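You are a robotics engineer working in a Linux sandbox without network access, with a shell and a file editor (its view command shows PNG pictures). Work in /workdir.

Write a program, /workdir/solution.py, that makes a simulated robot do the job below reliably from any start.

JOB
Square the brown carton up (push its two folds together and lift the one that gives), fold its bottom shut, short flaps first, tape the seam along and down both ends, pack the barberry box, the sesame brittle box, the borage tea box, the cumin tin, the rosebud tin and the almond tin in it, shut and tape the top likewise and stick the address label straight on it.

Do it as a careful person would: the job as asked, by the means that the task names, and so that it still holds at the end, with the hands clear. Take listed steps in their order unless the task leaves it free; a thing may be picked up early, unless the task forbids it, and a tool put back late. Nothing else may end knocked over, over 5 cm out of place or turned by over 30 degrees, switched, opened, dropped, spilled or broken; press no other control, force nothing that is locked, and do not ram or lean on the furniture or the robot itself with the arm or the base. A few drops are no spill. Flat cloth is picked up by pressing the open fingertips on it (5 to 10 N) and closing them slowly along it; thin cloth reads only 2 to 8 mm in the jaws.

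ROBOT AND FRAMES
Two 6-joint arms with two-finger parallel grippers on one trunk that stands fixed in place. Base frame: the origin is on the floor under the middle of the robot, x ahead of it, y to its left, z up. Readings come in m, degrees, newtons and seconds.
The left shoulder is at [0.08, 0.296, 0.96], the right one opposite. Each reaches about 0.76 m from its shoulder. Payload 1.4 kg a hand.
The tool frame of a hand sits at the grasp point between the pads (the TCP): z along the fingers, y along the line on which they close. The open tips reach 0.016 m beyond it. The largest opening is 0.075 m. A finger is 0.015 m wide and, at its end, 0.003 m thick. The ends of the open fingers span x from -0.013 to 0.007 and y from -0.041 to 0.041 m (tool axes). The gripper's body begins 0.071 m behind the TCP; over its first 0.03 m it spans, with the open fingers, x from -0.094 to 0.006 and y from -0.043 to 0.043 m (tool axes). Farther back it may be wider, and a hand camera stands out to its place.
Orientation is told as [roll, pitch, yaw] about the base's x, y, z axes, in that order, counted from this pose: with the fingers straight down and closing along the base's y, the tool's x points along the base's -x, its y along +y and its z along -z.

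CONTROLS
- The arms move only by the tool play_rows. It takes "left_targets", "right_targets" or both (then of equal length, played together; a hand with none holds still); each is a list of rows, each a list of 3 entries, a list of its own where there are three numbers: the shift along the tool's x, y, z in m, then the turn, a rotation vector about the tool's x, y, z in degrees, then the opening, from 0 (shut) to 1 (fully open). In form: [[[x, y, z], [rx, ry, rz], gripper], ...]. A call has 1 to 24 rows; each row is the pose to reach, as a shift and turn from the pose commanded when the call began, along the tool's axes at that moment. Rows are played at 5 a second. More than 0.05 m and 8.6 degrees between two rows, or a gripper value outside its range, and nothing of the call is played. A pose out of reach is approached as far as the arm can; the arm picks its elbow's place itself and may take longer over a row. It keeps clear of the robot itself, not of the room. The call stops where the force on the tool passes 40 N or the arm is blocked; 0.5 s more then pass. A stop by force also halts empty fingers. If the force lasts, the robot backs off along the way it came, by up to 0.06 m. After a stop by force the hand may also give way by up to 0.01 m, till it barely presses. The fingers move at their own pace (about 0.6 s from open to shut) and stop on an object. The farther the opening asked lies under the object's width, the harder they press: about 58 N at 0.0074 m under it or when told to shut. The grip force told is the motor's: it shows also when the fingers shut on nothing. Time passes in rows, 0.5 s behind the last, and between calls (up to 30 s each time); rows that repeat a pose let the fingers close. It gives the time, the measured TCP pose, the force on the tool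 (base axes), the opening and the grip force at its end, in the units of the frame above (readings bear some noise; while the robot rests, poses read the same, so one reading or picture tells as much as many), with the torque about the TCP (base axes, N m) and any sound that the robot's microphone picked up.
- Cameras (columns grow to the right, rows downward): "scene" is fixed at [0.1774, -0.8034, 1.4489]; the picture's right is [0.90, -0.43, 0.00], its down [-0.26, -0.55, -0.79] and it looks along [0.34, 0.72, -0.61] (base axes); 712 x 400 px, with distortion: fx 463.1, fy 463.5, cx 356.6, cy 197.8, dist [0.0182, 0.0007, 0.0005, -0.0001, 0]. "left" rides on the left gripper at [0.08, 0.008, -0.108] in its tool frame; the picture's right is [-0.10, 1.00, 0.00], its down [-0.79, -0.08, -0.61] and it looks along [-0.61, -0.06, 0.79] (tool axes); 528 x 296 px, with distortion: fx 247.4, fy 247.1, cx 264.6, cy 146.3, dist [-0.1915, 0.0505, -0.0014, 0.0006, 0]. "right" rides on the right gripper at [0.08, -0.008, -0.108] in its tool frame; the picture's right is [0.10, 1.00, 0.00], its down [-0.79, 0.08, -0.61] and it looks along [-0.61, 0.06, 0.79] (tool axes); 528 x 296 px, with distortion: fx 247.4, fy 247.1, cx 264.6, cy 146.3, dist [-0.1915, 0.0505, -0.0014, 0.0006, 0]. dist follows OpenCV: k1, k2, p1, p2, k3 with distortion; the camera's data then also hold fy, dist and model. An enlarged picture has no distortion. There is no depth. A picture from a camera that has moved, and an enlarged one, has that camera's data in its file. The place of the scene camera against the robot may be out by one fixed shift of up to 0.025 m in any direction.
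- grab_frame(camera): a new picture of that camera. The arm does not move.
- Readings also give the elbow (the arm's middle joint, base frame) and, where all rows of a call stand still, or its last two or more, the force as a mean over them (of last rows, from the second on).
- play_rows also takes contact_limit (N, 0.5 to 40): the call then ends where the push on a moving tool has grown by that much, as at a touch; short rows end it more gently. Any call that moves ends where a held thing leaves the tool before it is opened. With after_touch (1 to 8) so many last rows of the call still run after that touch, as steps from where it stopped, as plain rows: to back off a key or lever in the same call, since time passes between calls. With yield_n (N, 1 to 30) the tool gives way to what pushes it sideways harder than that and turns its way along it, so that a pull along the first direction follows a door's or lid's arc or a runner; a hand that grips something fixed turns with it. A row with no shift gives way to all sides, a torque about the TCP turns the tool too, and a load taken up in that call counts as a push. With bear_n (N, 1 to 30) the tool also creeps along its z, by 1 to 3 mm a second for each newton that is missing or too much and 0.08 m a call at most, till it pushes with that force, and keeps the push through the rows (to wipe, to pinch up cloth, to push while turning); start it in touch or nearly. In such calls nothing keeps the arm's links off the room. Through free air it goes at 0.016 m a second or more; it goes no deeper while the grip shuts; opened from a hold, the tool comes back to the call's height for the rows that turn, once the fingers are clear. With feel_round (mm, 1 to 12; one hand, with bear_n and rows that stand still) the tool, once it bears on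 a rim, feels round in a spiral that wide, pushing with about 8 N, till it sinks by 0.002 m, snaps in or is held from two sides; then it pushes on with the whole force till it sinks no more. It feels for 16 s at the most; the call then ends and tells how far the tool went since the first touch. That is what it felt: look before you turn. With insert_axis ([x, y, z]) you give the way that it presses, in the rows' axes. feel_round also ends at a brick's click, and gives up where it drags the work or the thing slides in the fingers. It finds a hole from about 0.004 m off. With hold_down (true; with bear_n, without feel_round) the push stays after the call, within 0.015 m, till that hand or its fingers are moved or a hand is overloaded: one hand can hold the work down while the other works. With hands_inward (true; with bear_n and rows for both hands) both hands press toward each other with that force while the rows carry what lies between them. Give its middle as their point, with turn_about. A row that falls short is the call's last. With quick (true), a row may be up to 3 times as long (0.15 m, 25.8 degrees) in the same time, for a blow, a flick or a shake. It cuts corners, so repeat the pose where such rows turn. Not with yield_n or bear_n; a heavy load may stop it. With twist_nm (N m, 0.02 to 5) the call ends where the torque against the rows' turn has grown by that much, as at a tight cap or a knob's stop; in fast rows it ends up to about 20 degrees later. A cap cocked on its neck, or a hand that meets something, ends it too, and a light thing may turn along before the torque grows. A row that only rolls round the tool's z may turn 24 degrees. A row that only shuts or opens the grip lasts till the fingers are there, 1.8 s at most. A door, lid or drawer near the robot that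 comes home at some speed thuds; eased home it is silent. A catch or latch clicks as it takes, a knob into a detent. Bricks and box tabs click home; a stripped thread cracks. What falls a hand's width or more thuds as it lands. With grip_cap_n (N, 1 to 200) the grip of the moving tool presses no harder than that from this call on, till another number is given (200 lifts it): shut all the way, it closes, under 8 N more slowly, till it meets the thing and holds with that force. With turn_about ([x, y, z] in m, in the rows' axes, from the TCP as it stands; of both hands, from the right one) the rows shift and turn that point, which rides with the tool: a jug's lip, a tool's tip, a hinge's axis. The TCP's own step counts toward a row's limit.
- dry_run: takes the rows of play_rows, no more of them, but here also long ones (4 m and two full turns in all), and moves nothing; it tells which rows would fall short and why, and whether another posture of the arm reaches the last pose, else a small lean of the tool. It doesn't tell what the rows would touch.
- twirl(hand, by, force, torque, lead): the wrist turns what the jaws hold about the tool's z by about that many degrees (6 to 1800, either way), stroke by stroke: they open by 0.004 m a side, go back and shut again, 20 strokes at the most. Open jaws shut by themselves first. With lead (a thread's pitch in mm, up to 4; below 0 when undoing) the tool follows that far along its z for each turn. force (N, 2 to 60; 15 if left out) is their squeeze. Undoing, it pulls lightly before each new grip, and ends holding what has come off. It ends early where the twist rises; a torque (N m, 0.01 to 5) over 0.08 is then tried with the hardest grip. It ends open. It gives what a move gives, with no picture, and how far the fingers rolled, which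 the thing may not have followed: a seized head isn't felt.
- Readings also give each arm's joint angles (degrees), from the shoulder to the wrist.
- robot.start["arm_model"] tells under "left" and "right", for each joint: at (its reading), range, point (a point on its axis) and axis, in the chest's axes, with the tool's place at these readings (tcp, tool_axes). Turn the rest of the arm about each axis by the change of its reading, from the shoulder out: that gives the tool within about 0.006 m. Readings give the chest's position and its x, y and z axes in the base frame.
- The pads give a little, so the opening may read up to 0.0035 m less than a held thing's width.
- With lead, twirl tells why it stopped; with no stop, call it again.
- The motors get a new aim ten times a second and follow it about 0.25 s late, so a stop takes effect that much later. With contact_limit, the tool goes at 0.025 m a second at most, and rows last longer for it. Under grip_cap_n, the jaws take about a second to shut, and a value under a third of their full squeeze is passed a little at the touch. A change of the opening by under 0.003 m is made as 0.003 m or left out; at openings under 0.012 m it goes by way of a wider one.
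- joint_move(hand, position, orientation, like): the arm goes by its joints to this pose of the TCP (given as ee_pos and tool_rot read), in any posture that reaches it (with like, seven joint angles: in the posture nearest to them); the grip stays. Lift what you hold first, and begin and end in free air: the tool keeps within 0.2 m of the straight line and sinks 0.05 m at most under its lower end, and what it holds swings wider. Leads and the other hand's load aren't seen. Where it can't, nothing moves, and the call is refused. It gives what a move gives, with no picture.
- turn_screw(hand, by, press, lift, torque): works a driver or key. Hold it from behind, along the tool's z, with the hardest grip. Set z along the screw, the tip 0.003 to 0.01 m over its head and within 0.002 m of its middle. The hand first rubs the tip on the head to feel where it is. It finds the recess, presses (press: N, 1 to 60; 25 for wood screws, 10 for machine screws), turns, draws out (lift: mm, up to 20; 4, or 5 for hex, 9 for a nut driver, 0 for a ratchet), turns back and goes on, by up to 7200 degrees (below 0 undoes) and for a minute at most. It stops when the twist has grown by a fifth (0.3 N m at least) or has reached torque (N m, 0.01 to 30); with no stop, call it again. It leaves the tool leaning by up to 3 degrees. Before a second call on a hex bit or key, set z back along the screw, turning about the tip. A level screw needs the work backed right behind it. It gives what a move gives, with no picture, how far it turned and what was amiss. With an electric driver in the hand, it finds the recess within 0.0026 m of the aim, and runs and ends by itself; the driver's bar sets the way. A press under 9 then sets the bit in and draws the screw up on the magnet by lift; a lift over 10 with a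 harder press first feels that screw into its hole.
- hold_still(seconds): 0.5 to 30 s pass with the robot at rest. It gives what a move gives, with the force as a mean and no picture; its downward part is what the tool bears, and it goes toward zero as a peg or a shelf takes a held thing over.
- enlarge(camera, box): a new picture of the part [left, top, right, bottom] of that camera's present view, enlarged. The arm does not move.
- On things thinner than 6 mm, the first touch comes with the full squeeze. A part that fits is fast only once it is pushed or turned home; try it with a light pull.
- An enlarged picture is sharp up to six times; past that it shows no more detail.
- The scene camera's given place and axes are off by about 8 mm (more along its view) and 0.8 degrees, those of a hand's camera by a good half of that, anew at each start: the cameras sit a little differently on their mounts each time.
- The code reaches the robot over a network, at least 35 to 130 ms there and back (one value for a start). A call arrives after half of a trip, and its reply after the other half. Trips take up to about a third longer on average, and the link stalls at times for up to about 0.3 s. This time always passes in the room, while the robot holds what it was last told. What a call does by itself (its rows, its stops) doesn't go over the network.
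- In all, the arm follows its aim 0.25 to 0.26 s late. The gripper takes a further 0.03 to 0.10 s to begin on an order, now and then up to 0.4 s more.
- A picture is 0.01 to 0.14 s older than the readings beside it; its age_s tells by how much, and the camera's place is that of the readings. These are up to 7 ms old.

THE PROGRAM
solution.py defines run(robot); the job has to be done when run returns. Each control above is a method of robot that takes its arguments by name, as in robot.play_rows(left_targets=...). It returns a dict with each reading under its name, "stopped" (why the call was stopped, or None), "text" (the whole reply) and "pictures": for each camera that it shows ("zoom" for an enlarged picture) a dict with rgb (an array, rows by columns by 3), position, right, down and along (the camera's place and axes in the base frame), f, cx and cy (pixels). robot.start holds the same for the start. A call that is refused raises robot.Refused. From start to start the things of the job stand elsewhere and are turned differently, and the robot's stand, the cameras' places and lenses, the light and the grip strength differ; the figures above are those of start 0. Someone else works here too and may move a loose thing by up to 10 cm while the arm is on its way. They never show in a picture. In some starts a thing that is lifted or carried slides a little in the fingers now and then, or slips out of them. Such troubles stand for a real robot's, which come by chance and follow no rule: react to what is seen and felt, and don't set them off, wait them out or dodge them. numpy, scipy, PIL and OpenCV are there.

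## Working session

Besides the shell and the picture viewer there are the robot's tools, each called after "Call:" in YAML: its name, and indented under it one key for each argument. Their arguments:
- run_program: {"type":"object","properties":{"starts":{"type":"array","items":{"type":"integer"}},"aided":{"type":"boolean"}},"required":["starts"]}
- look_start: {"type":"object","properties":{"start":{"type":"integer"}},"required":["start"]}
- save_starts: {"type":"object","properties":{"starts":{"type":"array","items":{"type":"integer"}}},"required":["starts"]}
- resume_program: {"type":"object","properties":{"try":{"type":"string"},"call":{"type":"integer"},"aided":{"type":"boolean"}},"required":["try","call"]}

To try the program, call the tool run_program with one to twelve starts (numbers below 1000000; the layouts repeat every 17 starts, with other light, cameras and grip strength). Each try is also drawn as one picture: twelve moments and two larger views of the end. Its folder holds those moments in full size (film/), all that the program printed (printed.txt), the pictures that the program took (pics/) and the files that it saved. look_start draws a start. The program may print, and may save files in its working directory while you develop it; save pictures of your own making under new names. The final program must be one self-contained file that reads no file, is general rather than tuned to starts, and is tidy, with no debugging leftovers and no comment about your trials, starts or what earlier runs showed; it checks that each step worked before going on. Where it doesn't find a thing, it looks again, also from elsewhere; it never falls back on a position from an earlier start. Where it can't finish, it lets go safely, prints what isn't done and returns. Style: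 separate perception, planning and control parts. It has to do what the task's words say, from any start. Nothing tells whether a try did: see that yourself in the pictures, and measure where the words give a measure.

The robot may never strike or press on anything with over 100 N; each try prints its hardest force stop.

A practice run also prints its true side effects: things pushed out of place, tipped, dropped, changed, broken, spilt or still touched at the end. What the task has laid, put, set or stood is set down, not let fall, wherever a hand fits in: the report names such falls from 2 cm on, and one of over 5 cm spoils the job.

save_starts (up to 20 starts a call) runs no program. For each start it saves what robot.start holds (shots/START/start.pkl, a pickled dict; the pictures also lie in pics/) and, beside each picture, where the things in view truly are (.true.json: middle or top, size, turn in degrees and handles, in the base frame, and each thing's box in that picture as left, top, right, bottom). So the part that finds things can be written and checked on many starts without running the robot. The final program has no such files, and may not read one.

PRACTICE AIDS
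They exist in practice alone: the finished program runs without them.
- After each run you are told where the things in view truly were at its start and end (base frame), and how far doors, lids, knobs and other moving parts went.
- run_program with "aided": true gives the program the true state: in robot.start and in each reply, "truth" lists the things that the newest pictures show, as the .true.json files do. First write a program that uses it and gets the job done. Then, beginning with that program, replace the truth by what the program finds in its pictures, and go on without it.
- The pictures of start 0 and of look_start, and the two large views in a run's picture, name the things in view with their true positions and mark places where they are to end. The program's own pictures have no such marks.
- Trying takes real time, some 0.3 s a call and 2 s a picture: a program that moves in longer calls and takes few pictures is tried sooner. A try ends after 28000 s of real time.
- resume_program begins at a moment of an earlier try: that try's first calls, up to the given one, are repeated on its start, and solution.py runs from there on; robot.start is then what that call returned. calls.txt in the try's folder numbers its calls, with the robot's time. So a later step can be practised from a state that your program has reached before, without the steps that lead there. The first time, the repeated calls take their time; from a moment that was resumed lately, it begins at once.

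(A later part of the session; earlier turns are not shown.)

```bash
cd /workdir && cat src/i_work.py
```

```text
class Flaps(Work):
    """The open end of the standing carton."""

    def look(self, shear=0.1, flaps=(0.1, 0.1, 0.1, 0.1)):
        eyes = self.eyes
        eyes.carton_standing(eyes.views_of_carton(), shear, flaps)

    def glance(self, shear=0.1, flaps=(0.1, 0.1, 0.1, 0.1)):
        """Fit the carton without moving the hands."""
        eyes = self.eyes
        views = [eyes.view(hand) for hand in HANDS] + [eyes.scene_at(self.world.carton.centre, 0.18)]
        eyes.carton_standing(views, shear, flaps, (0.01, 0.01, 4))

    def lead(self, x, y, degrees):
        """Lead the carton to a place by one of its flaps, taking hold anew as often as needed."""
        hands, world = self.hands, self.world
        for _ in range(5):
            if stands_at(world.carton, x, y, degrees):
                return
            steps = carton_way(world.carton, x, y, degrees, 12)

            def poses(pinch, count):
                hand, side, end, pitch = pinch
                way = [flap_pinch(c, side, end, 0, pitch) for c in steps[:count]]
                return self.way_in(hand, way[0], 0.06) + way[1:]

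            def progress(pinch):
                eases = (self.ease({pinch[0]: [p]}, 0.04, "carton") > 0.3 for p in poses(pinch, 13))
                return (sum(1 for _ in itertools.takewhile(bool, eases)) - 3) / 12

            pinch = best_of(carrying_pinches(), progress, "leading the carton")
            hand, count = pinch[0], 1 + round(progress(pinch) * 12)
            way = poses(pinch, count)
            log('lead', pinch, count)  #D
            hands.park(OTHER[hand])
            hands.arrive(0.04, **{hand: way[:3]})
            hands.take_hold("flap", FLAP_READING, 40, hand)
            hands.move(0.012, **{hand: [Aim(p, Z * 1.2) for p in way[2:]] + way[-1:]})
            hands.settle(hand, within=0.003)
            world.carton = steps[count - 1]
            hands.set_grip(**{hand: 0.03})
            hands.move(**{hand: self.way_in(hand, way[-1], 0.06)[1::-1]})
            self.look(3 * (not world.carton.foot) + 0.1, (3, 3, 3, 3))
        raise Trouble("the carton does not come into place")

    def pinches(self, carton):
        return {hand: flap_pinch(carton, hand, -1) for hand in HANDS}

    def hold_square(self):
        """Take both short flaps, bring the carton to its place, and pull it square."""
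        hands, world = self.hands, self.world
        if self.ease({hand: self.way_in(hand, p) for hand, p in self.pinches(world.carton).items()}, 0.045, "carton") < 0.3:
            self.lead(*SHORT_SPOT)
        hands.arrive(0.045, **{hand: self.way_in(hand, p) for hand, p in self.pinches(world.carton).items()})
        hands.take_hold("flap", FLAP_READING, 25, *HANDS)
        steps = carton_way(world.carton, *SHORT_SPOT, 8, 90)
        hands.move(0.012, **{hand: [Aim(self.pinches(c)[hand], Z * 1.5) for c in steps] + [self.pinches(steps[-1])[hand]] for hand in HANDS})
        world.carton, pull = steps[-1], 0.0
        for _ in range(5):
            self.glance(4 * (not world.carton.foot) + 0.1)
            log('shear', world.carton.shear, world.carton.centre, heading(world.carton.u))  #D
            if abs(world.carton.shear - 90) < 1:
                return
            pull += (90 - world.carton.shear) * 0.0018
            hands.move(0.005, **{hand: shifted(p, SIDE[hand] * steps[-1].v * pull) for hand, p in self.pinches(steps[-1]).items()})
        raise Trouble("the carton does not come square")

    def fold_short(self, hand):
        """With the other hand holding the carton, fold a short flap in, well beyond flat."""
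        hands, carton, other = self.hands, self.world.carton, OTHER[hand]
        anchor, last, width = hands.aims[other].pose, 126 if carton.foot else 135, 0.041
        offset = carton.v * ((tips_of(hands.aims[hand].pose) - tips_of(flap_pinch(carton, hand, -1))) @ carton.v)

        def fold(angles, width, share=1.0):
            aims = [short_fold(carton, hand, a, width, share * np.interp(a, (0, 14, 90), (0, 4.5, 7))) for a in angles]
            hands.move(0.008, {hand: width / FULL_OPENING},
                       **{hand: [Aim(shifted(aim.pose, offset), aim.force, aim.point) for aim in aims],
                          other: [Aim(anchor, -vec(*aim.force[:2], 4)) for aim in aims]})
            log('fold', hand, angles[-1], mm(hands.lag(hand)), mm(hands.lag(other)))  #D

        fold((6, 12), 0)
        fold((18,), 0.019)
        fold((30, 45, 60, 75), width)
        width *= not carton.foot
        fold((80, 90, 105), width)
        fold((120, last), width)
        short = hands.lag(hand) @ unit(hands.aims[hand].force)
        fold((110, 90, 70, 50, 35), width, 0)
        hands.move(**{hand: self.way_in(hand, hands.aims[hand].pose)[0], other: anchor})
        if short > 0.02:
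            raise Trouble(f"the {hand} short flap is caught")
        self.world.carton = carton.but(**{hand: 75})

    def shut(self):
        """Fold the flaps that are still to be folded, short ones first; the left hand is left holding them down."""
        hands, world = self.hands, self.world
        self.look_at_flaps()
        upright = {side for side, angle in world.carton.flaps.items() if angle < 22}
        if "left" in upright:
            self.hold_square()
            self.fold_short("left")
        elif "right" in upright:
            hands.arrive(0.045, right=self.way_in("right", self.pinches(world.carton)["right"]))
            hands.take_hold("flap", FLAP_READING, 25, "right")
        if "back" in upright:
            self.pinch_long("back")
            if "right" in upright:
                self.fold_short("right")
            self.lead_by_long("back")
            self.start_long("back")
            self.crease_long("back")
        if "front" in upright:
            self.eyes.view_from("right", world.carton.centre, 0.36)
            self.pinch_long("front")
            self.crease_long("front")
        if world.carton.flaps["front"] < 80:
            self.press_longs()
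        else:
            self.span_longs()

    def look_at_flaps(self):
        """Flaps that were let go have sprung back, unless tape holds them."""
        eyes, world, fits = self.eyes, self.world, []
        views, known = eyes.views_of_carton(), world.carton
        sprung = known.but(**{side: min(angle, 80 if side in HANDS else 42) for side, angle in known.flaps.items()})
        for guess in [sprung] + [known] * bool(known.flaps["front"] > 80):
            world.carton = guess
            with contextlib.suppress(Trouble):
                fits.append((eyes.carton_standing(views, 3 if guess.foot else 12, (8, 8, 8, 8)).count, world.carton))
        if not fits:
            world.carton = known
            raise Trouble("the carton is not as it should be")
        world.carton = max(fits, key=lambda fit: fit[0])[1]

    def lead_by_long(self, side):
        hands, world = self.hands, self.world
        hands.park("right")
        steps = carton_way(world.carton, *LONG_SPOT, 10)
        hands.move(0.012, left=[Aim(long_pinch(c, side), Z * 0.8) for c in steps] + [long_pinch(steps[-1], side)])
        hands.settle("left", within=0.003)
        world.carton = steps[-1]
        self.eyes.view_from("right", world.carton.centre, 0.36)
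        self.glance(3 * (not world.carton.foot) + 0.1)

    def pinch_long(self, side):
        def way():
            return [long_pinch(self.world.carton, side, self.world.carton.flaps[side], clear) for clear in (0.045, 0.015, 0)]

        self.hands.travel("left", way()[0], 0.035)
        self.glance(flaps=(3, 3, 4, 4))
        self.hands.arrive(0.035, left=way())
        self.hands.take_hold("flap", FLAP_READING, 200, "left")

    def twist_long(self, side, angle, down=5):
        carton = self.world.carton
        self.hands.move(0.008, left=[Aim(long_pinch(carton, side, a), -Z * down) for a in between(carton.flaps[side], angle, 4)])
        self.world.carton = carton.but(**{side: angle})

    def crease_long(self, side):
        """Twist the pinched flap as far as the arm allows, and let it go where it springs back to."""
        hands, carton = self.hands, self.world.carton
        angle = best_of(range(76, 52, -3), lambda a: self.ease({"left": [long_pinch(carton, side, a)]}, 0, "carton"), "creasing a flap", 0.5)
        self.twist_long(side, angle)
        hands.wait(3)
        self.twist_long(side, angle * 0.56, 1)
        hands.set_grip(left=0.026)
        hands.move(0.012, left=long_pinch(carton, side, angle * 0.56, 0.045))
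        self.world.carton = carton.but(left=85, right=85, **{side: angle * 0.52})
        log('creased', side, angle)  #D

    def start_long(self, side):
        """Twist the pinched long flap over the short ones, while the right hand keeps these down."""
        hands, span = self.hands, short_span(self.world.carton)
        hands.travel("right", backed(span, 0.1), FULL_OPENING)
        hands.move(right=backed(span, 0.04))
        hands.settle("right")
        hands.move(0.008, right=Aim(span, -Z * 2))
        self.twist_long(side, 41)
        hands.move(right=backed(span, 0.1))

    def span_longs(self):
        span = long_span(self.world.carton)
        self.hands.arrive(SPAN, left=[shifted(span, Z * 0.05), shifted(span, Z * 0.008)])
        self.hands.move(0.008, left=Aim(span, -Z * 20))
        self.world.carton = self.world.carton.but(left=90, right=90, front=90, back=90)

    def press_longs(self):
        """Push both long flaps flat, the hands' sideways forces cancelling; the left hand is left holding both."""
        hands = self.hands
        hands.travel("left", shifted(long_pushers(self.world.carton, 25)["left"].pose, Z * 0.06), SPAN)
        self.glance(flaps=(0.1, 0.1, 6, 6))
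        carton = self.world.carton
        start = long_pushers(carton, min(carton.flaps.values()) - 10)
        hands.arrive(None, left=[shifted(start["left"].pose, Z * 0.05), start["left"].pose])
        hands.arrive(0, right=[shifted(start["right"].pose, Z * 0.02 - carton.v * 0.03), start["right"].pose])
        for angle, force in ((36, 0), (46, 3), (57, 6.5), (70, 8.5), (80, 9), (90, 10)):
            hands.move(0.006, **long_pushers(carton, angle, force))
        hands.move(0.006, left=Aim(long_span(carton), -Z * 13), right=hands.aims["right"])
        hands.move(0.008, left=Aim(long_span(carton), -Z * 20), right=hands.aims["right"].pose)
        hands.move(right=backed(hands.aims["right"].pose, 0.1))
        log('spanned', mm(hands.lag('left')))  #D
        self.world.carton = carton.but(left=90, right=90, front=90, back=90)
        if np.linalg.norm(hands.lag("left")) > 0.015:
            raise Trouble("the long flaps do not go down")
        self.eyes.view_from("right", carton.centre, 0.36)
        self.glance()


class Gun(Work):
    """The tape gun."""

    OPENING = 0.06

    def grip_ease(self, place, grip):
        return self.ease({"right": self.way_in("right", place @ grip)}, self.OPENING, GUN, "carton", enough=0.012)

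    def take(self, grips, *later):
        """Take the gun by the grip that also suits its later places."""
        def plan():
            places = (self.world.places[GUN], *later)
            grip = best_of(grips, lambda grip: min(self.grip_ease(place, grip) for place in places), "taking the tape gun", 0.7)
            return "right", grip, grip

        self.eyes.seek(GUN, "right")
        self.pick(GUN, plan, HANDLE_READING, self.OPENING, 200, GUN_WEIGHT)

    def crosswise_place(self):
        """A place, clear of the work, where the gun can be taken both ways round."""
        world, room = self.world, Goods.work_room()
        others, shape = Obstacles(world.solids(GUN)[1:]), balls_of(SHAPES[GUN])[::3]
        options = []
        for x, y, skew in itertools.product(np.arange(0.24, 0.6, 0.02), np.arange(-0.66, -0.16, 0.02), (75, 90, 105, -75, -90, -105)):
            axes = turn(Z, heading(vec(x, y, 0) - ARM_BASE["right"]) + skew)
            place = pose(vec(x, y, TABLE + GUN_HEIGHT) - axes @ vec(-0.2, 0.034, 0), axes)
            footing = world.room_on_table(apply(place, [(0, 0, 0), (-0.17, 0, 0), (-0.17, 0.09, 0), (-0.1, 0.1, 0)]))
            if footing > 0:
                balls = put(place, shape)
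                options.append((min(footing + 0.01, others.distance(balls), balls_apart(balls, room) + 0.01, 0.04) - abs(abs(skew) - 90) * 1e-4, place))
        options = sorted((option for option in options if option[0] > 0.008), key=lambda option: -option[0])
        grips = TAPING_GRIP, best_of(CARRYING_GRIPS, lambda grip: self.grip_ease(world.places[GUN], grip), "taking the tape gun", 0.7)
        return best_of(options, lambda o: min(o[0] / 0.03, *[self.grip_ease(o[1], grip) for grip in grips]), "the tape gun", 0.9)[1]

    def lay_crosswise(self):
        if self.grip_ease(self.world.places[GUN], TAPING_GRIP) < 0.3:
            self.carry(self.crosswise_place())

    def carry(self, place):
        self.take(CARRYING_GRIPS, place)
        self.put("right", place)

    def put_back(self):
        for _ in range(3):
            self.eyes.seek(GUN, "right")
            place, home = self.world.places[GUN], self.world.gun_home
            if math.dist(middle_of(GUN, place), middle_of(GUN, home)) < 0.02 and gap(place, home)[1] < 12:
                return
            self.carry(home)
        raise Trouble("the tape gun does not lie where it lay")

    def roll(self, row, left=None):
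        """Bring the roller to a row of the track, making up for how far it lagged across its push."""
        hands, carton = self.hands, self.world.carton
        gun, force = gun_at(carton, *row[:3]), carton.u * row[3] - Z * row[4]
        normal = unit(force) if force.any() else force
        self.drift -= normal * (self.drift @ normal)
        gun = shifted(gun, self.drift)
        aims = {"right": Aim(gun @ inverse(hands.held["right"].place), force, gun[:3, 3]), **({"left": left(force)} if left else {})}
        hands.move(0.007, **aims)
        lag = hands.lag("right") - self.drift
        self.drift = np.clip(self.drift + 0.4 * (lag - normal * (lag @ normal)), -0.015, 0.015)
        log('roll', mm(row[:2]), np.round(row[2:]), mm([lag @ carton.u, lag @ carton.v, lag[2]]), *hands.sounds[-1:])  #D
        hands.sounds.append('')  #D

    def run_along(self, rows, left=None):
        """Roll through a stretch of the track; whether tape came off the roll."""
        self.eyes.follow_gun()
        for row in rows:
            self.roll(row, left)
        return self.hands.heard("rip")

    def cut(self):
        """Tip the gun back until its blade parts the tape; gives the lean that this took."""
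        for lean in range(46, 15, -6):
            self.roll(cutting(lean))
            if self.hands.heard("snap"):
                break
        return lean

    def tape(self):
        """With the left hand on the long flaps, run the tape up one end, along the seam and down the other end."""
        hands, carton = self.hands, self.world.carton
        up, over, first, second, round_, down = tape_track()
        span, anchor, self.drift = hands.aims["left"].pose, lid_anchor(carton), np.zeros(3)

        def spanning(force):
            return Aim(span, -vec(*force[:2] * 0.7, 21 + force[2] * 0.6))

        def anchoring(force):
            return Aim(anchor, -vec(*force[:2] * 0.7, 14))

        self.take([TAPING_GRIP])
        hands.travel("right", gun_at(carton, -SEAM_END - 0.025, -0.02, 0) @ TAPING_GRIP)
        self.run_along([(-SEAM_END - 0.012, -TAB, 0, 0, 0)] * 2)
        stuck = self.run_along(up, spanning)
        self.run_along(over, spanning)
        if not self.run_along(first, spanning):
            raise Trouble("the tape does not stick")
        hands.move(0.01, left=[span, shifted(span, Z * 0.04)])
        hands.move(grips={"left": 0}, left=[shifted(span, Z * 0.05 + carton.v * 0.08), shifted(anchor, Z * 0.04 + carton.v * 0.02), anchor])
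        self.run_along(second, anchoring)
        self.run_along(round_, anchoring)
        stuck &= self.run_along(down, anchoring)
        lean = self.cut()
        self.roll((SEAM_END + 0.025, -TAB, lean, 0, 0), lambda force: anchor)
        hands.move(left=shifted(anchor, Z * 0.05), right=gun_at(carton, SEAM_END + 0.03, 0.04, lean) @ TAPING_GRIP)
        hands.park("left")
        self.eyes.follow_gun()
        self.set_back("right")
        if not stuck:
            raise Trouble("the tape does not stick on an end wall")


class Shut(Work):
    """The carton with its upper end taped."""

    def look(self):
        Flaps(self.hands, self.eyes).look()

    def close(self):
        Flaps(self.hands, self.eyes).shut()
        Gun(self.hands, self.eyes).tape()
        views = self.eyes.views_of_carton()
        self.eyes.carton_standing(views)
        if not self.eyes.seam_taped(views):
            raise Trouble("the tape does not cover the seam")

    def clamp(self, rows, force, lift):
        """Take the carton between the fingertips, lead them through rows of (point, heading, pitch), and let go."""
        hands = self.hands

        def aims(row, spare=0.0, force=0.0, lift=0.0):
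            return {hand: Aim(p, -SIDE[hand] * level(row[1]) * force + Z * lift) for hand, p in wall_pushers(*row, spare).items()}

        hands.arrive(0, **{hand: [aims(rows[0], spare)[hand].pose for spare in (0.035, 0.008)] for hand in HANDS})
        hands.move(0.008, **aims(rows[0], 0, force))
        hands.move(0.011, **{hand: [aims(row, 0, force, lift)[hand] for row in rows[1:]] for hand in HANDS})
        log('clamp', [mm(hands.lag(h)) for h in HANDS])  #D
        hands.move(0.008, **aims(rows[-1], 0, force, -1))
        hands.move(0.01, **aims(rows[-1], 0.03))

    def turn_over(self):
        """Tip the carton on to its far end, and from there on to its taped bottom."""
        for _ in range(6):
            self.look_turned()
            if self.world.carton.foot:
                return
            self.tip()
        raise Trouble("the carton does not tip over")

    def look_turned(self):
        """Upside down and upright, the carton has the same outline; the tape tells them apart."""
        world, eyes = self.world, self.eyes
        views, known = eyes.views_of_carton(), world.carton
        on_end, inverted = functools.partial(Carton.on_end, shear=known.shear), functools.partial(Carton.standing, shear=known.shear, flaps=(90,) * 4)
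        last = (inverted, (*known.centre[:2], heading(known.u))) if known.up[2] > 0.5 else (on_end, (*known.centre[:2], heading(known.up)))
        eyes.carton_among(views, *[(*guess, CARTON_DOUBT) for guess in (last, (inverted, (*TIPPING_SPOT, 180)), (on_end, (*TIPPING_SPOT, 0)))])
        if world.carton.up[2] > 0.5 and not eyes.seam_taped(views):
            world.carton = Carton.standing(*world.carton.centre[:2], heading(world.carton.u), 180 - known.shear, foot=90)
            eyes.carton_standing(views, 3, (5, 5, 5, 5))

    def tip(self):
        """Held a little behind its centre of mass, the carton swings a quarter turn away as it is lifted."""
        carton = self.world.carton
        if carton.up[2] > 0.5:
            start, across, lever = carton.centre + carton.u * 0.02, heading(carton.u) - 90, (0.134, 0.12)
        else:
            start, across, lever = carton.centre - carton.up * 0.026, heading(carton.up) + 90, (0.078, 0.114)

        def ease(rows):
            poses = [wall_pushers(*rows[0], spare) for spare in (0.035, 0)]
            return self.ease({hand: [p[hand] for p in poses] for hand in HANDS}, 0, "carton", enough=0.01)

        ways = [quarter_turn(start, across, lever, (pitch, -18)) for pitch in range(55, 20, -5)]
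        self.clamp(best_of(ways, ease, "tipping the carton", 0.05), 7, 1)
        self.world.carton = Carton.on_end(*TIPPING_SPOT, 0, carton.shear)

    def push_aside(self):
        for _ in range(3):
            steps = carton_way(self.world.carton, *LABEL_SPOT, 6)
            self.clamp([(c.centre + Z * 0.01, heading(c.u) - 90, 20) for c in steps], 9, 1.5)
            self.world.carton = steps[-1]
            self.look()
            if stands_at(self.world.carton, *LABEL_SPOT, skew=12):
                return
        raise Trouble("the carton does not come into place")


class Label(Work):
    """The address label."""

    OPENING, peeled, laid = 0.034, False, False

    def stick(self):
        carton = self.world.carton
        place = lying(*(carton.lid() + carton.v * 0.026)[:2], wrap(heading(carton.u), 180), carton.lid()[2] + 0.001)
        if not self.peeled:
            self.peel()
        if not self.laid:
            self.lay_on(place)
        self.rub_down(self.seen_at(place))
        self.hands.park(*HANDS)
        place = self.seen_at(place)
        if abs(wrap(heading(place[:3, 0]) - heading(carton.u), 180)) > 8:
            print("The label is not straight.")

    def peel(self):
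        hands = self.hands

        def way(dip):
            grip, away = self.world.places[LABEL] @ label_grip(dip), self.world.places[LABEL][:3, 0]
            return [shifted(grip, Z * 0.01 - away * 0.045), shifted(grip, -away * 0.025), grip]

        self.eyes.seek(LABEL, "right")
        dip = best_of(range(22, 60, 6), lambda dip: self.ease({"right": way(dip)}, self.OPENING, LABEL, "carton", enough=0.01), "the label", 0.7)
        hands.arrive(self.OPENING, right=way(dip))
        hands.set_grip(200, right=0)
        lifted = shifted(way(dip)[-1], Z * 0.07 - self.world.places[LABEL][:3, 0] * 0.05)
        hands.move(0.008, right=lifted)
        hands.move(right=shifted(lifted, Z * 0.06))
        if self.eyes.sees_label_on_feeder():
            raise Trouble("the label is still on its feeder")
        self.peeled = True

    def lay_on(self, place):
        """Lower the label far end first. It sticks to the lower finger too, so the left hand holds it as the right one leaves."""
        hands, press, leave = self.hands, label_press(place, 0.03), label_lowered(place, 0.003, 30)
        hands.travel("right", label_lowered(place, 0.1))
        hands.settle("right")
        hands.move(0.008, right=[label_lowered(place, height) for height in (0.06, 0.045, 0.03, 0.015, 0)])
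        hands.arrive(0.03, left=[shifted(press, Z * 0.05), shifted(press, Z * 0.008)])
        hands.move(0.008, left=Aim(press, -Z * 12))
        snap('laid', place[:3, 3], 0.1, HANDS)  #D
        hands.move(right=leave)
        hands.set_grip(right=0.009)
        self.laid = True
        hands.move(0.005, right=shifted(leave, -place[:3, 0] * 0.07))
        hands.move(right=shifted(leave, Z * 0.04 - place[:3, 0] * 0.09))
        hands.move(left=[press, shifted(press, Z * 0.05)])

    def seen_at(self, place):
        views = [self.eyes.view_from("right", place[:3, 3], 0.3, 70), self.eyes.scene_at(place[:3, 3], 0.1)]
        fit = Fit(lambda values: [SHAPES[LABEL][0].moved(shift_and_turn(place, values))], np.zeros(3), (0.02, 0.02, 10), views)
        log('label', mm(fit.values[:2]), fit.values[2], fit.count, fit.share)  #D
        keep('label', views, [SHAPES[LABEL][0].moved(shift_and_turn(place, fit.values))], place)  #D
        if not fit.good(0.4):
            raise Trouble("the label is not on the carton")
        return shift_and_turn(place, fit.values)

    def rub_down(self, place):
        hands = self.hands
        hands.park("right")
        hands.travel("left", shifted(label_press(place, 0.03), Z * 0.05), 0.03)
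        for along, across in ((0.033, 0.018), (0.033, -0.018), (0, 0), (-0.033, -0.018), (-0.033, 0.018)):
            press = label_press(place, along, across)
            hands.move(left=[shifted(press, Z * 0.025), press])
            hands.move(0.008, left=Aim(press, -Z * 10))
            hands.move(left=[press, shifted(press, Z * 0.025)])
```

```bash
cd /workdir && for s in 4 6 8; do echo "--- $s"; awk '/STEP 4/,0' runs/091_start$s/log.txt | grep -v '^.*roll' | head -32 | cut -c1-200; done; head -30 runs/091_start4/log.txt | cut -c1-160
```

```text
--- 4
--- 6
--- 8
[2] == 0 look over the table t=2
[75] barb -1,2,0.1d | sesa 1,3,-0.2d | bora -1,3,-0.3d | cumi -1,3 | rose 0,3 | almo -1,4 | tape 1,1,0.0d | addr 1,0,-0.3d | cart 0,2,-0.4d
[75] == 1 lay the tape gun ready t=114
[77] SPOT True tape 2,1,-0.0d
[79] SPOT True tape 3,1,0.2d
[80] down (-1.1 -0.9 -1.3)
[81] SPOT True tape -0,1,0.2d
[91] == 2 make room t=168
[93] SPOT True sesa 1,2,-0.2d
[94] down (-0.4 -0.4 -5.2)
[95] SPOT True sesa 1,3,-0.6d
[101] fetch sesame brittle box left 1.0 [0.265 0.625] 0.047
[110] SPOT True bora -0,4,-0.2d
[111] down (-0.5 -0.5 -1.9)
[112] SPOT True bora -1,5,0.2d
[117] fetch borage tea box left 1.0 [0.34 0.55] 0.045
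[124] == 3 square the carton up t=219
[133] FIT (377 89) [95.6  1.5] moved (0.4 -0.8) n334 s0.99 err (0.6 1.4 0.0) -0.4d
[133] slide 7 ((38, 38), (0, 0), -0.04) [0.445 0.08  0.742]
[145] rise (-0.5 0.8) ['(1.7 -0.9 1.3)', '(-1.1 1.3 -0.4)']
[146] clamped ['(1.9 3.2 0.6)', '(-1.0 -3.0 -2.0)']
[147] slid ['(3.9 2.7 -0.8)', '(2.5 -6.9 -2.4)']
[157] FIT (439 80) [90.5  1.5] moved (-5.8 0.4) n341 s1.00 err (63 -7.6 0.0) -5.5d
[170] rise (-1.1 1.4) ['(1.0 -2.3 0.3)', '(0.1 0.6 0.3)']
[171] push 0 5 (6.5) (1.6 2.4 -1.1) (-0.1 -4.2 -1.2)
[172] push 8 6 (6.1) (2.1 2.5 -0.6) (-1.1 -3.6 1.4)
[173] push 8 9 (6.7) (2.2 3.0 -0.8) (-0.6 -3.7 -0.7)
[174] push 8 12 (8.3) (2.4 3.6 -1.1) (-0.6 -4.9 -3.5)
[175] push 10 17 (9.1) (3.1 3.7 -0.2) (-0.4 -5.7 -5.1)
[176] push 13 19 (10) (3.3 4.0 -0.5) (-0.7 -6.9 -9.0)
```

```bash
cd /workdir && cat src/g_eyes.py
```

```text
# ======================================================================================
# Looking: taking pictures, and the first survey
# ======================================================================================

# Postures high over the table that show all of it, and move every joint widely.
TOUR = {
    "left": [(32, -34, 157, 21, -50, 94), (23, 10, 151, -77, -53, 81), (-24, -42, 128, 59, 50, 93), (-25, -6, 128, 31, 58, 101),
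             (-47, 0, 125, 27, 56, 97), (-46, 22, 108, 68, 71, 44), (-51, 9, 117, 23, 26, 12), (-55, 54, 47, 76, 39, -96),
             (-54, 22, 100, 55, 24, -102), (-34, -51, 124, 67, -9, -101), (-41, -49, 134, 64, 18, -84), (6, -2, 162, -28, -73, -101),
             (12, 33, 99, 67, -67, -59), (33, 35, 74, 60, -30, 32), (44, 22, 95, 53, -32, 56), (43, -4, 103, 67, -27, 43)],
    "right": [(-39, 22, 85, 77, 27, -34), (-41, 30, 83, 70, 52, -44), (-5, 37, 99, 28, 70, 89), (36, 16, 74, 67, 12, 108),
              (43, 4, 124, -24, -16, 105), (42, -42, 120, 76, -3, 72), (30, -31, 152, 10, 3, -41), (53, -5, 154, 11, -72, -83),
              (21, 15, 111, 51, -60, -78), (49, 33, 103, 57, -73, -66), (43, 10, 87, 77, -42, -70), (7, 30, 86, 51, 38, -83),
              (-38, 2, 151, -41, 72, -107), (-28, 25, 139, -69, 64, -76), (-6, -17, 136, 20, 8, 6), (-13, -47, 120, 74, 42, 58)],
}


CARTON_DOUBT = 0.03, 0.03, 10


def arm_parts(arm, q, width):
    """The corners of the convex parts of an arm."""
    points, tool = arm_frames(arm.hand, q)
    ball = np.vstack([np.eye(3), -np.eye(3), UNIT_BLOCK / math.sqrt(3)]) * 1.1
    wrist = arm_balls(Arm(arm.hand), q, 0)[-LINK_BALLS - len(WRIST_BALLS):-LINK_BALLS]
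    camera = apply(tool, [(-0.01, 0, -0.12), (0.092, 0, -0.115)])
    parts = [apply(tool, part) for part in hand_parts(width)]
    parts += [np.vstack([points[k] + ball * 0.045, points[k + 1] + ball * 0.045]) for k in (0, 1)]
    parts += [np.vstack([row[:3] + ball * row[3] for row in wrist] + [apply(tool, (-0.044, 0, -0.09)) + ball * 0.03]),
              np.vstack([camera[0] + ball * 0.008, camera[1] + ball * 0.008]), camera[1] + ball * 0.025]
    return [apply(arm.stand, part) for part in parts]


class Eyes:
    def __init__(self, hands):
        self.hands, self.calibration, self.white, self.overview = hands, Calibration(), {}, None

    def view(self, camera, box=None):
        robot, hands = self.hands.robot, self.hands
        reply = robot.grab_frame(camera=camera) if box is None else robot.enlarge(camera=camera, box=box)
        view = View(camera, reply["pictures"][camera if box is None else "zoom"])
        view.robot = {hand: (hands.angles[hand] + hands.slack(hand), hands.width(hand)) for hand in HANDS}
        if camera in HANDS:
            view.joints, view.mount = view.robot[camera][0], inverse(hands.read_pose(camera)) @ view.told
        elif box is None:
            self.overview = view
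        return self.finish(view)

    def finish(self, view):
        """Set a view's place, screens and colours by what is known now."""
        view.place = self.calibration.place(view)
        parts = []
        for hand, (q, width) in view.robot.items():
            arm = self.calibration.arms[hand]
            parts += arm_parts(arm, q + arm.offsets, width)[:3 if hand == view.camera else None]
        view.screen(parts)
        if view.classes is None and view.camera in self.white:
            view.develop(self.white[view.camera])
        return view

    def scene_at(self, point, radius):
        """The scene camera's view of what lies round a point, enlarged."""
        whole = self.overview
        whole.place = self.calibration.place(whole)
        middle, half = whole.project(point)[0], radius * whole.focal[0] / max(0.1, whole.local(point)[0, 2])
        half = np.minimum(whole.size * max(half / whole.size[1], 1 / 12), (whole.size - 1) / 2)
        middle = np.clip(middle, half, whole.size - 1 - half)
        return self.view("scene", [int(v) for v in (*(middle - half), *(middle + half))])

    def tour(self):
        views = [self.view("scene")] + [self.scene_at(vec(0.45, y, TABLE), 0.2) for y in (-0.35, 0, 0.35)]
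        for hand in HANDS:
            for posture in TOUR[hand]:
                self.hands.travel(hand, vec(*posture), 0)
                views.append(self.view(hand))
            self.hands.park(hand)
        return views

    def adopt(self, calibration, views):
        self.calibration = calibration
        self.hands.arms = calibration.arms
        for view in views:
            self.finish(view)

    def survey(self, views):
        """Calibrate on the tour's views and fill the world with what they show."""
        world, matches = self.hands.world, Matches(views)
        self.adopt(self.calibration.by_features(views, matches), views)
        self.white = {camera: table_colour([v for v in views if v.camera == camera]) for camera in HANDS + ("scene",)}
        close = [view for view in map(self.finish, views) if view.camera in HANDS]
        for reaches in ((10, 6), (5, 4, 3), ()):
            world.outline = find_table(close)
            self.find_all(close)
            shapes = [(solids_of(name, place), place[:3, 3]) for name, place in world.places.items()]
            shapes += [(world.carton.solids(), world.carton.centre)] if world.carton else []
            for reach in reaches:
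                self.adopt(self.calibration.by_outlines(views, matches, shapes, reach), views)
        world.fixed = [slab((world.outline[:, 0].min() - 0.01, -1, 0), (1.2, 1, TABLE))]
        world.fixed += find_tall_things(matches.points(self.calibration.places(views)), world.outline)

    def find_all(self, views):
        """Look for every thing that is not known yet, and fit the others anew."""
        world = self.hands.world
        world.carton = find_flat_carton(views, self.free_cells("carton"))
        for name in (GUN, LABEL, *GOODS):
            place = find_thing(name, views, self.free_cells(name), world.solids(name, "carton")[2:], 0.22)
            if place is not None:
                world.places[name] = place

    # Looking again as the work goes on

    def view_from(self, hand, point, range_=0.33, dip=55, swing=0):
        """Take a hand to where it sees a point, and look."""
        bearing = heading(point - ARM_BASE[hand]) + swing
        self.hands.travel(hand, viewpoint(self.hands.space(hand), point, range_, bearing, dip))
        return self.view(hand)

    def spot(self, name, views):
        """Fit a loose thing where it was, or seek it anywhere in the views; whether it was found."""
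        world = self.hands.world
        others = world.solids(name)[1:]
        if name in world.places:
            place, fit = fit_thing(name, world.places[name], views, (0.01, 0.01, 8), others, reaches=(0.012, 0.008, 0.005))
            if fit.good(0.7):
                world.places[name] = place
                return True
        place = find_thing(name, views, self.free_cells(name), others, 0.55)
        if place is not None:
            world.places[name] = place
        return place is not None

    def follow_gun(self):
        """Fit the gun anew in the right hand, where it may have slid."""
        held, tool = self.hands.held["right"], self.hands.pose("right")

        def slid(values):
            return shifted(turned_about(held.place, Z * 0.008, Y, values[3]), values[:3])

        fit = Fit(lambda values: [solid.moved(tool @ slid(values)) for solid in GUN_IN_HAND], np.zeros(4), (0.008, 0.001, 0.008, 3),
                  [self.view("right")], (0.016, 0.008, 0.004, 0.003))
        if fit.good(0.6, 40):
            held.shift_to(slid(fit.values))
        log('gun in hand', mm((TAPING_GRIP @ held.place)[:3, 3]), turn_vector(TAPING_GRIP @ held.place)[1], fit.count, fit.share)  #D

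    def sees_inside(self, name):
        """Whether the left hand's camera shows a good in the carton."""
        carton = self.hands.world.carton
        floor = [carton.centre + carton.u * a + carton.v * b for a in np.linspace(-0.1, 0.1, 21) for b in np.linspace(-0.065, 0.065, 14)]
        count = self.view("left").shows(np.array(floor) - Z * 0.01, GOODS[name].colour)[1].sum()
        log('inside', name, count)  #D
        return count >= 3

    def sees_label_on_feeder(self):
        points = apply(self.hands.world.places[LABEL], [(x, y, 0) for x in (0.01, 0.025, 0.04) for y in (-0.02, 0, 0.02)])
        return self.view("right").shows(points, "white")[1].sum() > 4

    def seam_taped(self, views):
        """Whether the whole seam shows the tape's deeper colour."""
        carton = self.hands.world.carton
        points = np.array([[carton.lid() + carton.u * a + carton.v * b for b in (-0.011, 0.011, -0.05, 0.05)] for a in np.linspace(-0.1, 0.1, 11)])
        deeper = []
        for view in views:
            colours = np.log(sample(cv2.blur(view.rgb, (3, 3)), view.project(points.reshape(-1, 3)).reshape(-1, 4, 2)) + 4.0)
            depth, seen = colours[..., 0] - colours[..., 2], view.shows(points.reshape(-1, 3))[0].reshape(-1, 4)
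            deeper.append(np.where(seen.all(1), depth[:, :2].max(1) - depth[:, 2:].min(1), -1))
        log('seam', np.round(deeper, 1).tolist())  #D
        return np.max(deeper, axis=0).min() > 0.25

    def free_cells(self, name):
        """The cells of the table where a thing may be, which leaves out things of like colour."""
        world = self.hands.world
        area = cells_in(world.outline, -0.02)
        if name in GOODS and GUN in world.places:
            for solid in solids_of(GUN, world.places[GUN])[1:3]:
                area &= ~cells_near(solid.place[:3, 3], solid.half.max() + 0.005)
        if name in GOODS and LABEL in world.places:
            area &= ~cells_near(apply(world.places[LABEL], X * 0.026), 0.08)
        return area

    def seek(self, name, hand):
        """Look for a thing from more and more places."""
        views = []
        last = self.hands.world.places.get(name, pose((0.42, 0.3 * SIDE[hand], TABLE)))
        middle = vec(*middle_of(name, last)[:2], TABLE)
        for who, point, range_, swing in ((hand, middle, 0.3, 0), (hand, middle, 0.36, 40), (hand, middle, 0.36, -40),
                                          (hand, vec(0.45, 0.1 * SIDE[hand], TABLE), 0.4, 0),
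                                          (hand, vec(0.45, 0.45 * SIDE[hand], TABLE), 0.4, 0)):
            views.append(self.view_from(who, point, range_, 65, swing))
            if self.spot(name, views):
                return
        raise Trouble(f"the {name} is not to be seen")

    def fit_carton(self, shape, guess, spread, views):
        """Fit the carton as shape(*values) gives it, from the guess or from places round it."""
        world = self.hands.world
        others = world.solids("carton")[1:]
        best = None
        for step in ((0, 0), (0.04, 0), (-0.04, 0), (0, 0.04), (0, -0.04), (0.07, 0.07), (0.07, -0.07), (-0.07, 0.07), (-0.07, -0.07)):
            start = np.array(guess, float)
            start[:2] += step
            fit = Fit(lambda values: shape(*values).solids(), start, spread, views, (0.04, 0.025, 0.015, 0.008, 0.005), others)
            best = fit if best is None or fit.count > best.count else best
            if best.good(0.7):
                break
        if not best.good(0.5):
            raise Trouble("the carton is not as it should be")
        world.carton = shape(*best.values)
        return best

    def views_of_carton(self):
        """A view from each hand in turn, and one from the scene camera with both hands away."""
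        views, centre = [], self.hands.world.carton.centre
        self.hands.park("right")
        for hand in HANDS:
            views.append(self.view_from(hand, centre, 0.4, 48))
            self.hands.park(hand)
        return views + [self.scene_at(centre, 0.19)]

    def carton_among(self, views, *guesses):
        """Take the best fitting of some ways that the carton may be, each given as (shape, values, spread)."""
        world, fits = self.hands.world, []
        for guess in guesses:
            with contextlib.suppress(Trouble):
                fit = self.fit_carton(*guess, views)
                fits.append((fit.count, world.carton))
                if fit.good(0.85):
                    return
        if not fits:
            raise Trouble("the carton is not as it should be")
        world.carton = max(fits, key=lambda fit: fit[0])[1]

    def carton_standing(self, views, shear=0.1, flaps=(0.1, 0.1, 0.1, 0.1), spread=CARTON_DOUBT):
        """shear and flaps tell by how many degrees these may differ from what is known."""
        carton = self.hands.world.carton
        guess = (*carton.centre[:2], heading(carton.u), carton.shear, *carton.flaps.values())
        return self.fit_carton(lambda x, y, degrees, angle, *angles: Carton.standing(x, y, degrees, angle, angles, carton.foot),
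                               guess, (*spread, shear, *flaps), views)
```

```bash
cd /workdir && for s in 4 6 8 12; do echo "--- $s"; awk '/== 4/,0' runs/091_start$s/log.txt | grep -v ' roll' | head -24 | cut -c1-170; done
```

```text
--- 4
[219] == 4 shut and tape the bottom t=443
[226] FIT (397 32) [90.1 45.4  1.9 -0.8 -1.9  2.1] moved (2.0 1.8) n319 s0.87 err (1.3 2.4 0.5) 0.1d
[236] FIT (432 -0.8) [95.2 89.1  1.9 -0.8 -1.9  2.1] moved (1.7 -0.8) n310 s0.96 err (2.9 2.3 -0.5) -0.8d
[236] shear 89.139 [ 0.432 -0.001  0.866] 95.209
[237] fold left 12 (2.7 -2.8 -0.4) (-2.7 -1.0 2.0)
[238] fold left 18 (2.1 -0.2 -1.7) (-2.6 -1.1 2.3)
[239] fold left 75 (3.1 -0.9 -2.1) (-2.9 -0.9 2.3)
[240] fold left 105 (3.6 -4.2 9.0) (-3.9 1.3 2.0)
[241] fold left 135 (6.3 -4.4 -0.0) (-4.2 2.2 2.0)
[242] fold left 35 (-0.7 -0.0 3.6) (-2.6 0.8 2.1)
[247] FIT (426 -3.4) [97.5 89.1 75.  -1.  -4.9  3.9] moved (-5.6 -2.6) n341 s0.92 err (1.6 -0.3 0.5) -0.5d
[253] fold right 12 (-2.6 5.6 2.2) (1.7 1.9 1.4)
[254] fold right 18 (-1.0 8.1 1.2) (1.7 2.1 1.6)
[255] fold right 75 (-5.2 46 3.4) (0.7 1.2 1.5)
[256] fold right 105 (-5.9 47 -15) (0.8 0.4 1.7)
[257] fold right 135 (-11 34 -40) (-0.9 -1.1 2.1)
[258] fold right 35 (1.1 24 13) (1.8 0.2 1.7)
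[267] FIT (461 -1.3) [149.3  87.9  75.   75.   -4.9   3.9] moved (1.0 -1.3) n343 s0.73 err (1.3 3.0 -0.5) -0.7d
[278] creased back 76
[284] FIT (461 -4.1) [148.9  87.9  85.   85.   -2.1  41.8] moved (0.2 -2.9) n250 s0.70 err (1.0 2.5 0.5) -0.1d
[294] creased front 73
[298] FIT (462 -3.8) [148.6  87.9  85.   85.   40.8  41.4] moved (0.8 0.3) n252 s0.64 err (0.6 2.0 0.5) -0.4d
[317] spanned (2.1 -1.3 1.2)
[322] FIT (460 -3.0) [150.7  87.8  90.   90.   90.   90. ] moved (-2.1 0.8) n230 s0.63 err (0.8 0.3 0.5) 1.7d
--- 6
[217] == 4 shut and tape the bottom t=419
[224] FIT (427 53) [85.2 47.1  1.8  0.   0.5  0.3] moved (0.3 0.6) n462 s0.94 err (-2.5 1.5 0.5) 0.2d
[224] lead ('left', 'front', 1, 15) 13
[241] FIT (429 1.2) [95.2 47.7  1.8 -0.1 -0.3  1. ] moved (-1.0 1.2) n478 s0.94 err (-1.7 0.4 0.5) 0.2d
[253] FIT (431 -0.1) [96.8 87.2  1.8 -0.1 -0.3  1. ] moved (0.6 -0.1) n307 s0.86 err (-2.2 1.5 -0.5) -0.2d
[253] shear 87.192 [ 0.431 -0.     0.866] 96.789
[257] FIT (430 -1.4) [96.3 88.2  1.8 -0.1 -0.3  1. ] moved (-0.7 -1.3) n313 s0.87 err (-2.8 0.5 -0.5) 0.3d
[257] shear 88.223 [ 0.43  -0.001  0.866] 96.328
[261] FIT (430 -2.7) [95.  89.8  1.8 -0.1 -0.3  1. ] moved (-0.0 -1.3) n313 s0.90 err (-2.8 -0.1 0.5) 1.0d
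[261] shear 89.752 [ 0.43  -0.003  0.866] 95.044
[262] fold left 12 (3.7 -3.8 2.1) (-3.9 3.4 -1.3)
[263] fold left 18 (4.4 -2.6 2.4) (-3.7 2.9 -1.4)
[264] fold left 75 (5.7 -2.6 7.8) (-3.5 3.3 -1.2)
[265] fold left 105 (5.4 -10 12) (-3.5 4.6 -1.1)
[266] fold left 135 (4.8 -6.2 0.4) (-4.3 5.8 -1.4)
[267] fold left 35 (0.3 1.9 5.1) (-3.4 4.7 -1.0)
[272] FIT (427 -5.1) [95.  89.7 75.  -1.2 -5.7  4.1] moved (-3.1 -2.4) n320 s0.77 err (-0.9 -2.4 -0.5) -1.0d
[279] fold right 12 (-3.0 7.1 -2.5) (0.8 1.3 -0.2)
[280] fold right 18 (-3.5 12 -3.6) (0.8 1.6 -0.3)
[281] fold right 75 (-0.0 44 6.0) (1.4 1.1 -0.1)
[282] fold right 105 (0.0 45 -13) (-0.0 -1.8 -0.5)
[283] fold right 135 (-4.9 33 -38) (-1.7 -2.9 0.4)
[284] fold right 35 (2.6 22 10) (0.4 -1.7 -0.3)
[293] FIT (463 2.1) [150.   87.2  75.   75.   -5.7   4.1] moved (3.3 2.1) n369 s0.82 err (-2.3 1.3 -0.5) 0.0d
--- 8
[251] == 4 shut and tape the bottom t=476
[258] FIT (424 72) [86.4 47.   1.4 -0.1 -0.6  1.1] moved (0.9 0.6) n458 s0.95 err (2.4 -1.1 0.5) -0.6d
[258] lead ('left', 'front', 1, 15) 13
[274] FIT (427 1.0) [94.5 49.2  2.5 -0.5 -1.3  1.6] moved (-2.9 1.0) n489 s0.96 err (0.7 -2.8 0.5) -0.5d
[286] FIT (434 2.1) [95.2 87.8  2.5 -0.5 -1.3  1.6] moved (3.7 2.1) n345 s0.89 err (1.8 -1.0 -0.5) -1.8d
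[286] shear 87.813 [0.434 0.002 0.866] 95.204
[290] FIT (434 1.2) [94.5 89.2  2.5 -0.5 -1.3  1.6] moved (0.1 -1.0) n323 s0.89 err (1.9 -1.8 0.5) -1.5d
[290] shear 89.21 [0.434 0.001 0.866] 94.499
[291] fold left 12 (-0.0 -2.6 0.3) (-5.6 0.5 -2.4)
[292] fold left 18 (2.1 -1.1 0.8) (-5.4 0.5 -2.6)
[293] fold left 75 (3.9 0.0 9.4) (-5.2 0.5 -2.3)
[294] fold left 105 (4.7 -6.8 10) (-5.0 1.9 -2.2)
[295] fold left 135 (6.0 -5.9 0.9) (-5.3 3.4 -2.4)
[296] fold left 35 (-1.4 -0.1 4.5) (-4.4 2.4 -2.2)
[301] FIT (429 -2.7) [95.2 89.2 75.   0.1 -5.6  2.1] moved (-5.0 -3.9) n330 s0.82 err (2.0 -3.7 -0.5) -1.8d
[307] fold right 12 (-4.6 5.0 -2.6) (1.1 2.3 0.0)
[308] fold right 18 (-2.7 2.0 -2.8) (1.4 2.5 0.4)
[309] fold right 75 (-5.5 16 -19) (0.3 2.1 0.2)
[310] fold right 105 (-10 16 -36) (-1.5 1.0 0.5)
[311] fold right 135 (-20 11 -53) (-5.2 -2.1 0.6)
[312] fold right 35 (-3.7 2.7 -0.3) (-1.5 -1.1 0.5)
[313] FAIL Trouble('the right short flap is caught') close:2573>shut:2351>fold_short:2334
[316] state C(429 6.0 911) y-84 t90 sh87 b:81,28,-0,1 t:-1,0,1,0
[330] FIT (430 -0.3) [95.3 87.7 76.1 26.1 -0.8  1.8] moved (1.4 2.5) n567 s0.96 err (0.3 -2.4 0.5) -0.7d
--- 12
[222] == 4 shut and tape the bottom t=421
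[231] FIT (422 70) [91.6 44.9 -0.3 -0.3  0.1  1.8] moved (0.7 -0.3) n471 s0.81 err (-2.1 -3.3 0.5) -0.4d
[231] lead ('left', 'front', 1, 15) 13
[245] FIT (430 7.4) [95.  47.9  1.1 -1.2 -0.7  2.5] moved (-0.3 7.4) n508 s0.82 err (-2.1 -2.6 0.5) -1.0d
[256] FIT (432 1.1) [96.3 88.8  1.1 -1.2 -0.7  2.5] moved (2.4 1.1) n292 s0.83 err (-2.3 -3.9 -1.5) -0.7d
[256] shear 88.808 [0.432 0.001 0.866] 96.329
[260] FIT (432 1.0) [96.  88.9  1.1 -1.2 -0.7  2.5] moved (-0.3 -0.1) n290 s0.83 err (-2.7 -3.7 -1.5) -1.0d
[260] shear 88.943 [0.432 0.001 0.866] 95.983
[264] FIT (432 0.1) [95.4 89.6  1.1 -1.2 -0.7  2.5] moved (-0.4 -0.9) n297 s0.86 err (-3.0 -3.6 -0.5) -0.6d
[264] shear 89.565 [0.432 0.    0.866] 95.449
[265] fold left 12 (2.0 -3.4 -0.6) (-4.5 -0.4 -2.1)
[266] fold left 18 (2.2 -4.0 0.1) (-4.4 -2.4 -2.3)
[267] fold left 75 (4.5 -2.2 6.3) (-4.6 -0.8 -2.7)
[268] fold left 105 (5.3 -8.0 8.9) (-4.9 0.9 -2.4)
[269] fold left 135 (7.0 -7.6 0.6) (-5.3 1.6 -2.5)
[270] fold left 35 (0.2 1.4 2.7) (-4.5 1.4 -2.4)
[275] FIT (428 -2.6) [96.3 89.5 74.7  0.1 -2.2  2.6] moved (-3.5 -2.7) n404 s0.81 err (-2.4 -5.5 0.5) -1.7d
[281] fold right 12 (-3.9 3.5 -2.7) (0.9 2.6 0.9)
[282] fold right 18 (-2.4 2.0 -3.3) (1.3 3.6 0.8)
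[283] fold right 75 (-8.9 36 -9.2) (2.0 3.2 1.0)
[284] fold right 105 (-8.6 44 -14) (1.6 0.5 0.7)
[285] fold right 135 (-12 32 -38) (0.3 -0.9 0.8)
[286] fold right 35 (-1.9 17 5.7) (1.8 -0.7 1.0)
[295] FIT (455 -1.2) [149.4  87.1  74.7  75.   -2.2   2.6] moved (-5.4 -1.2) n371 s0.72 err (-3.8 -2.4 -0.5) -0.6d
```

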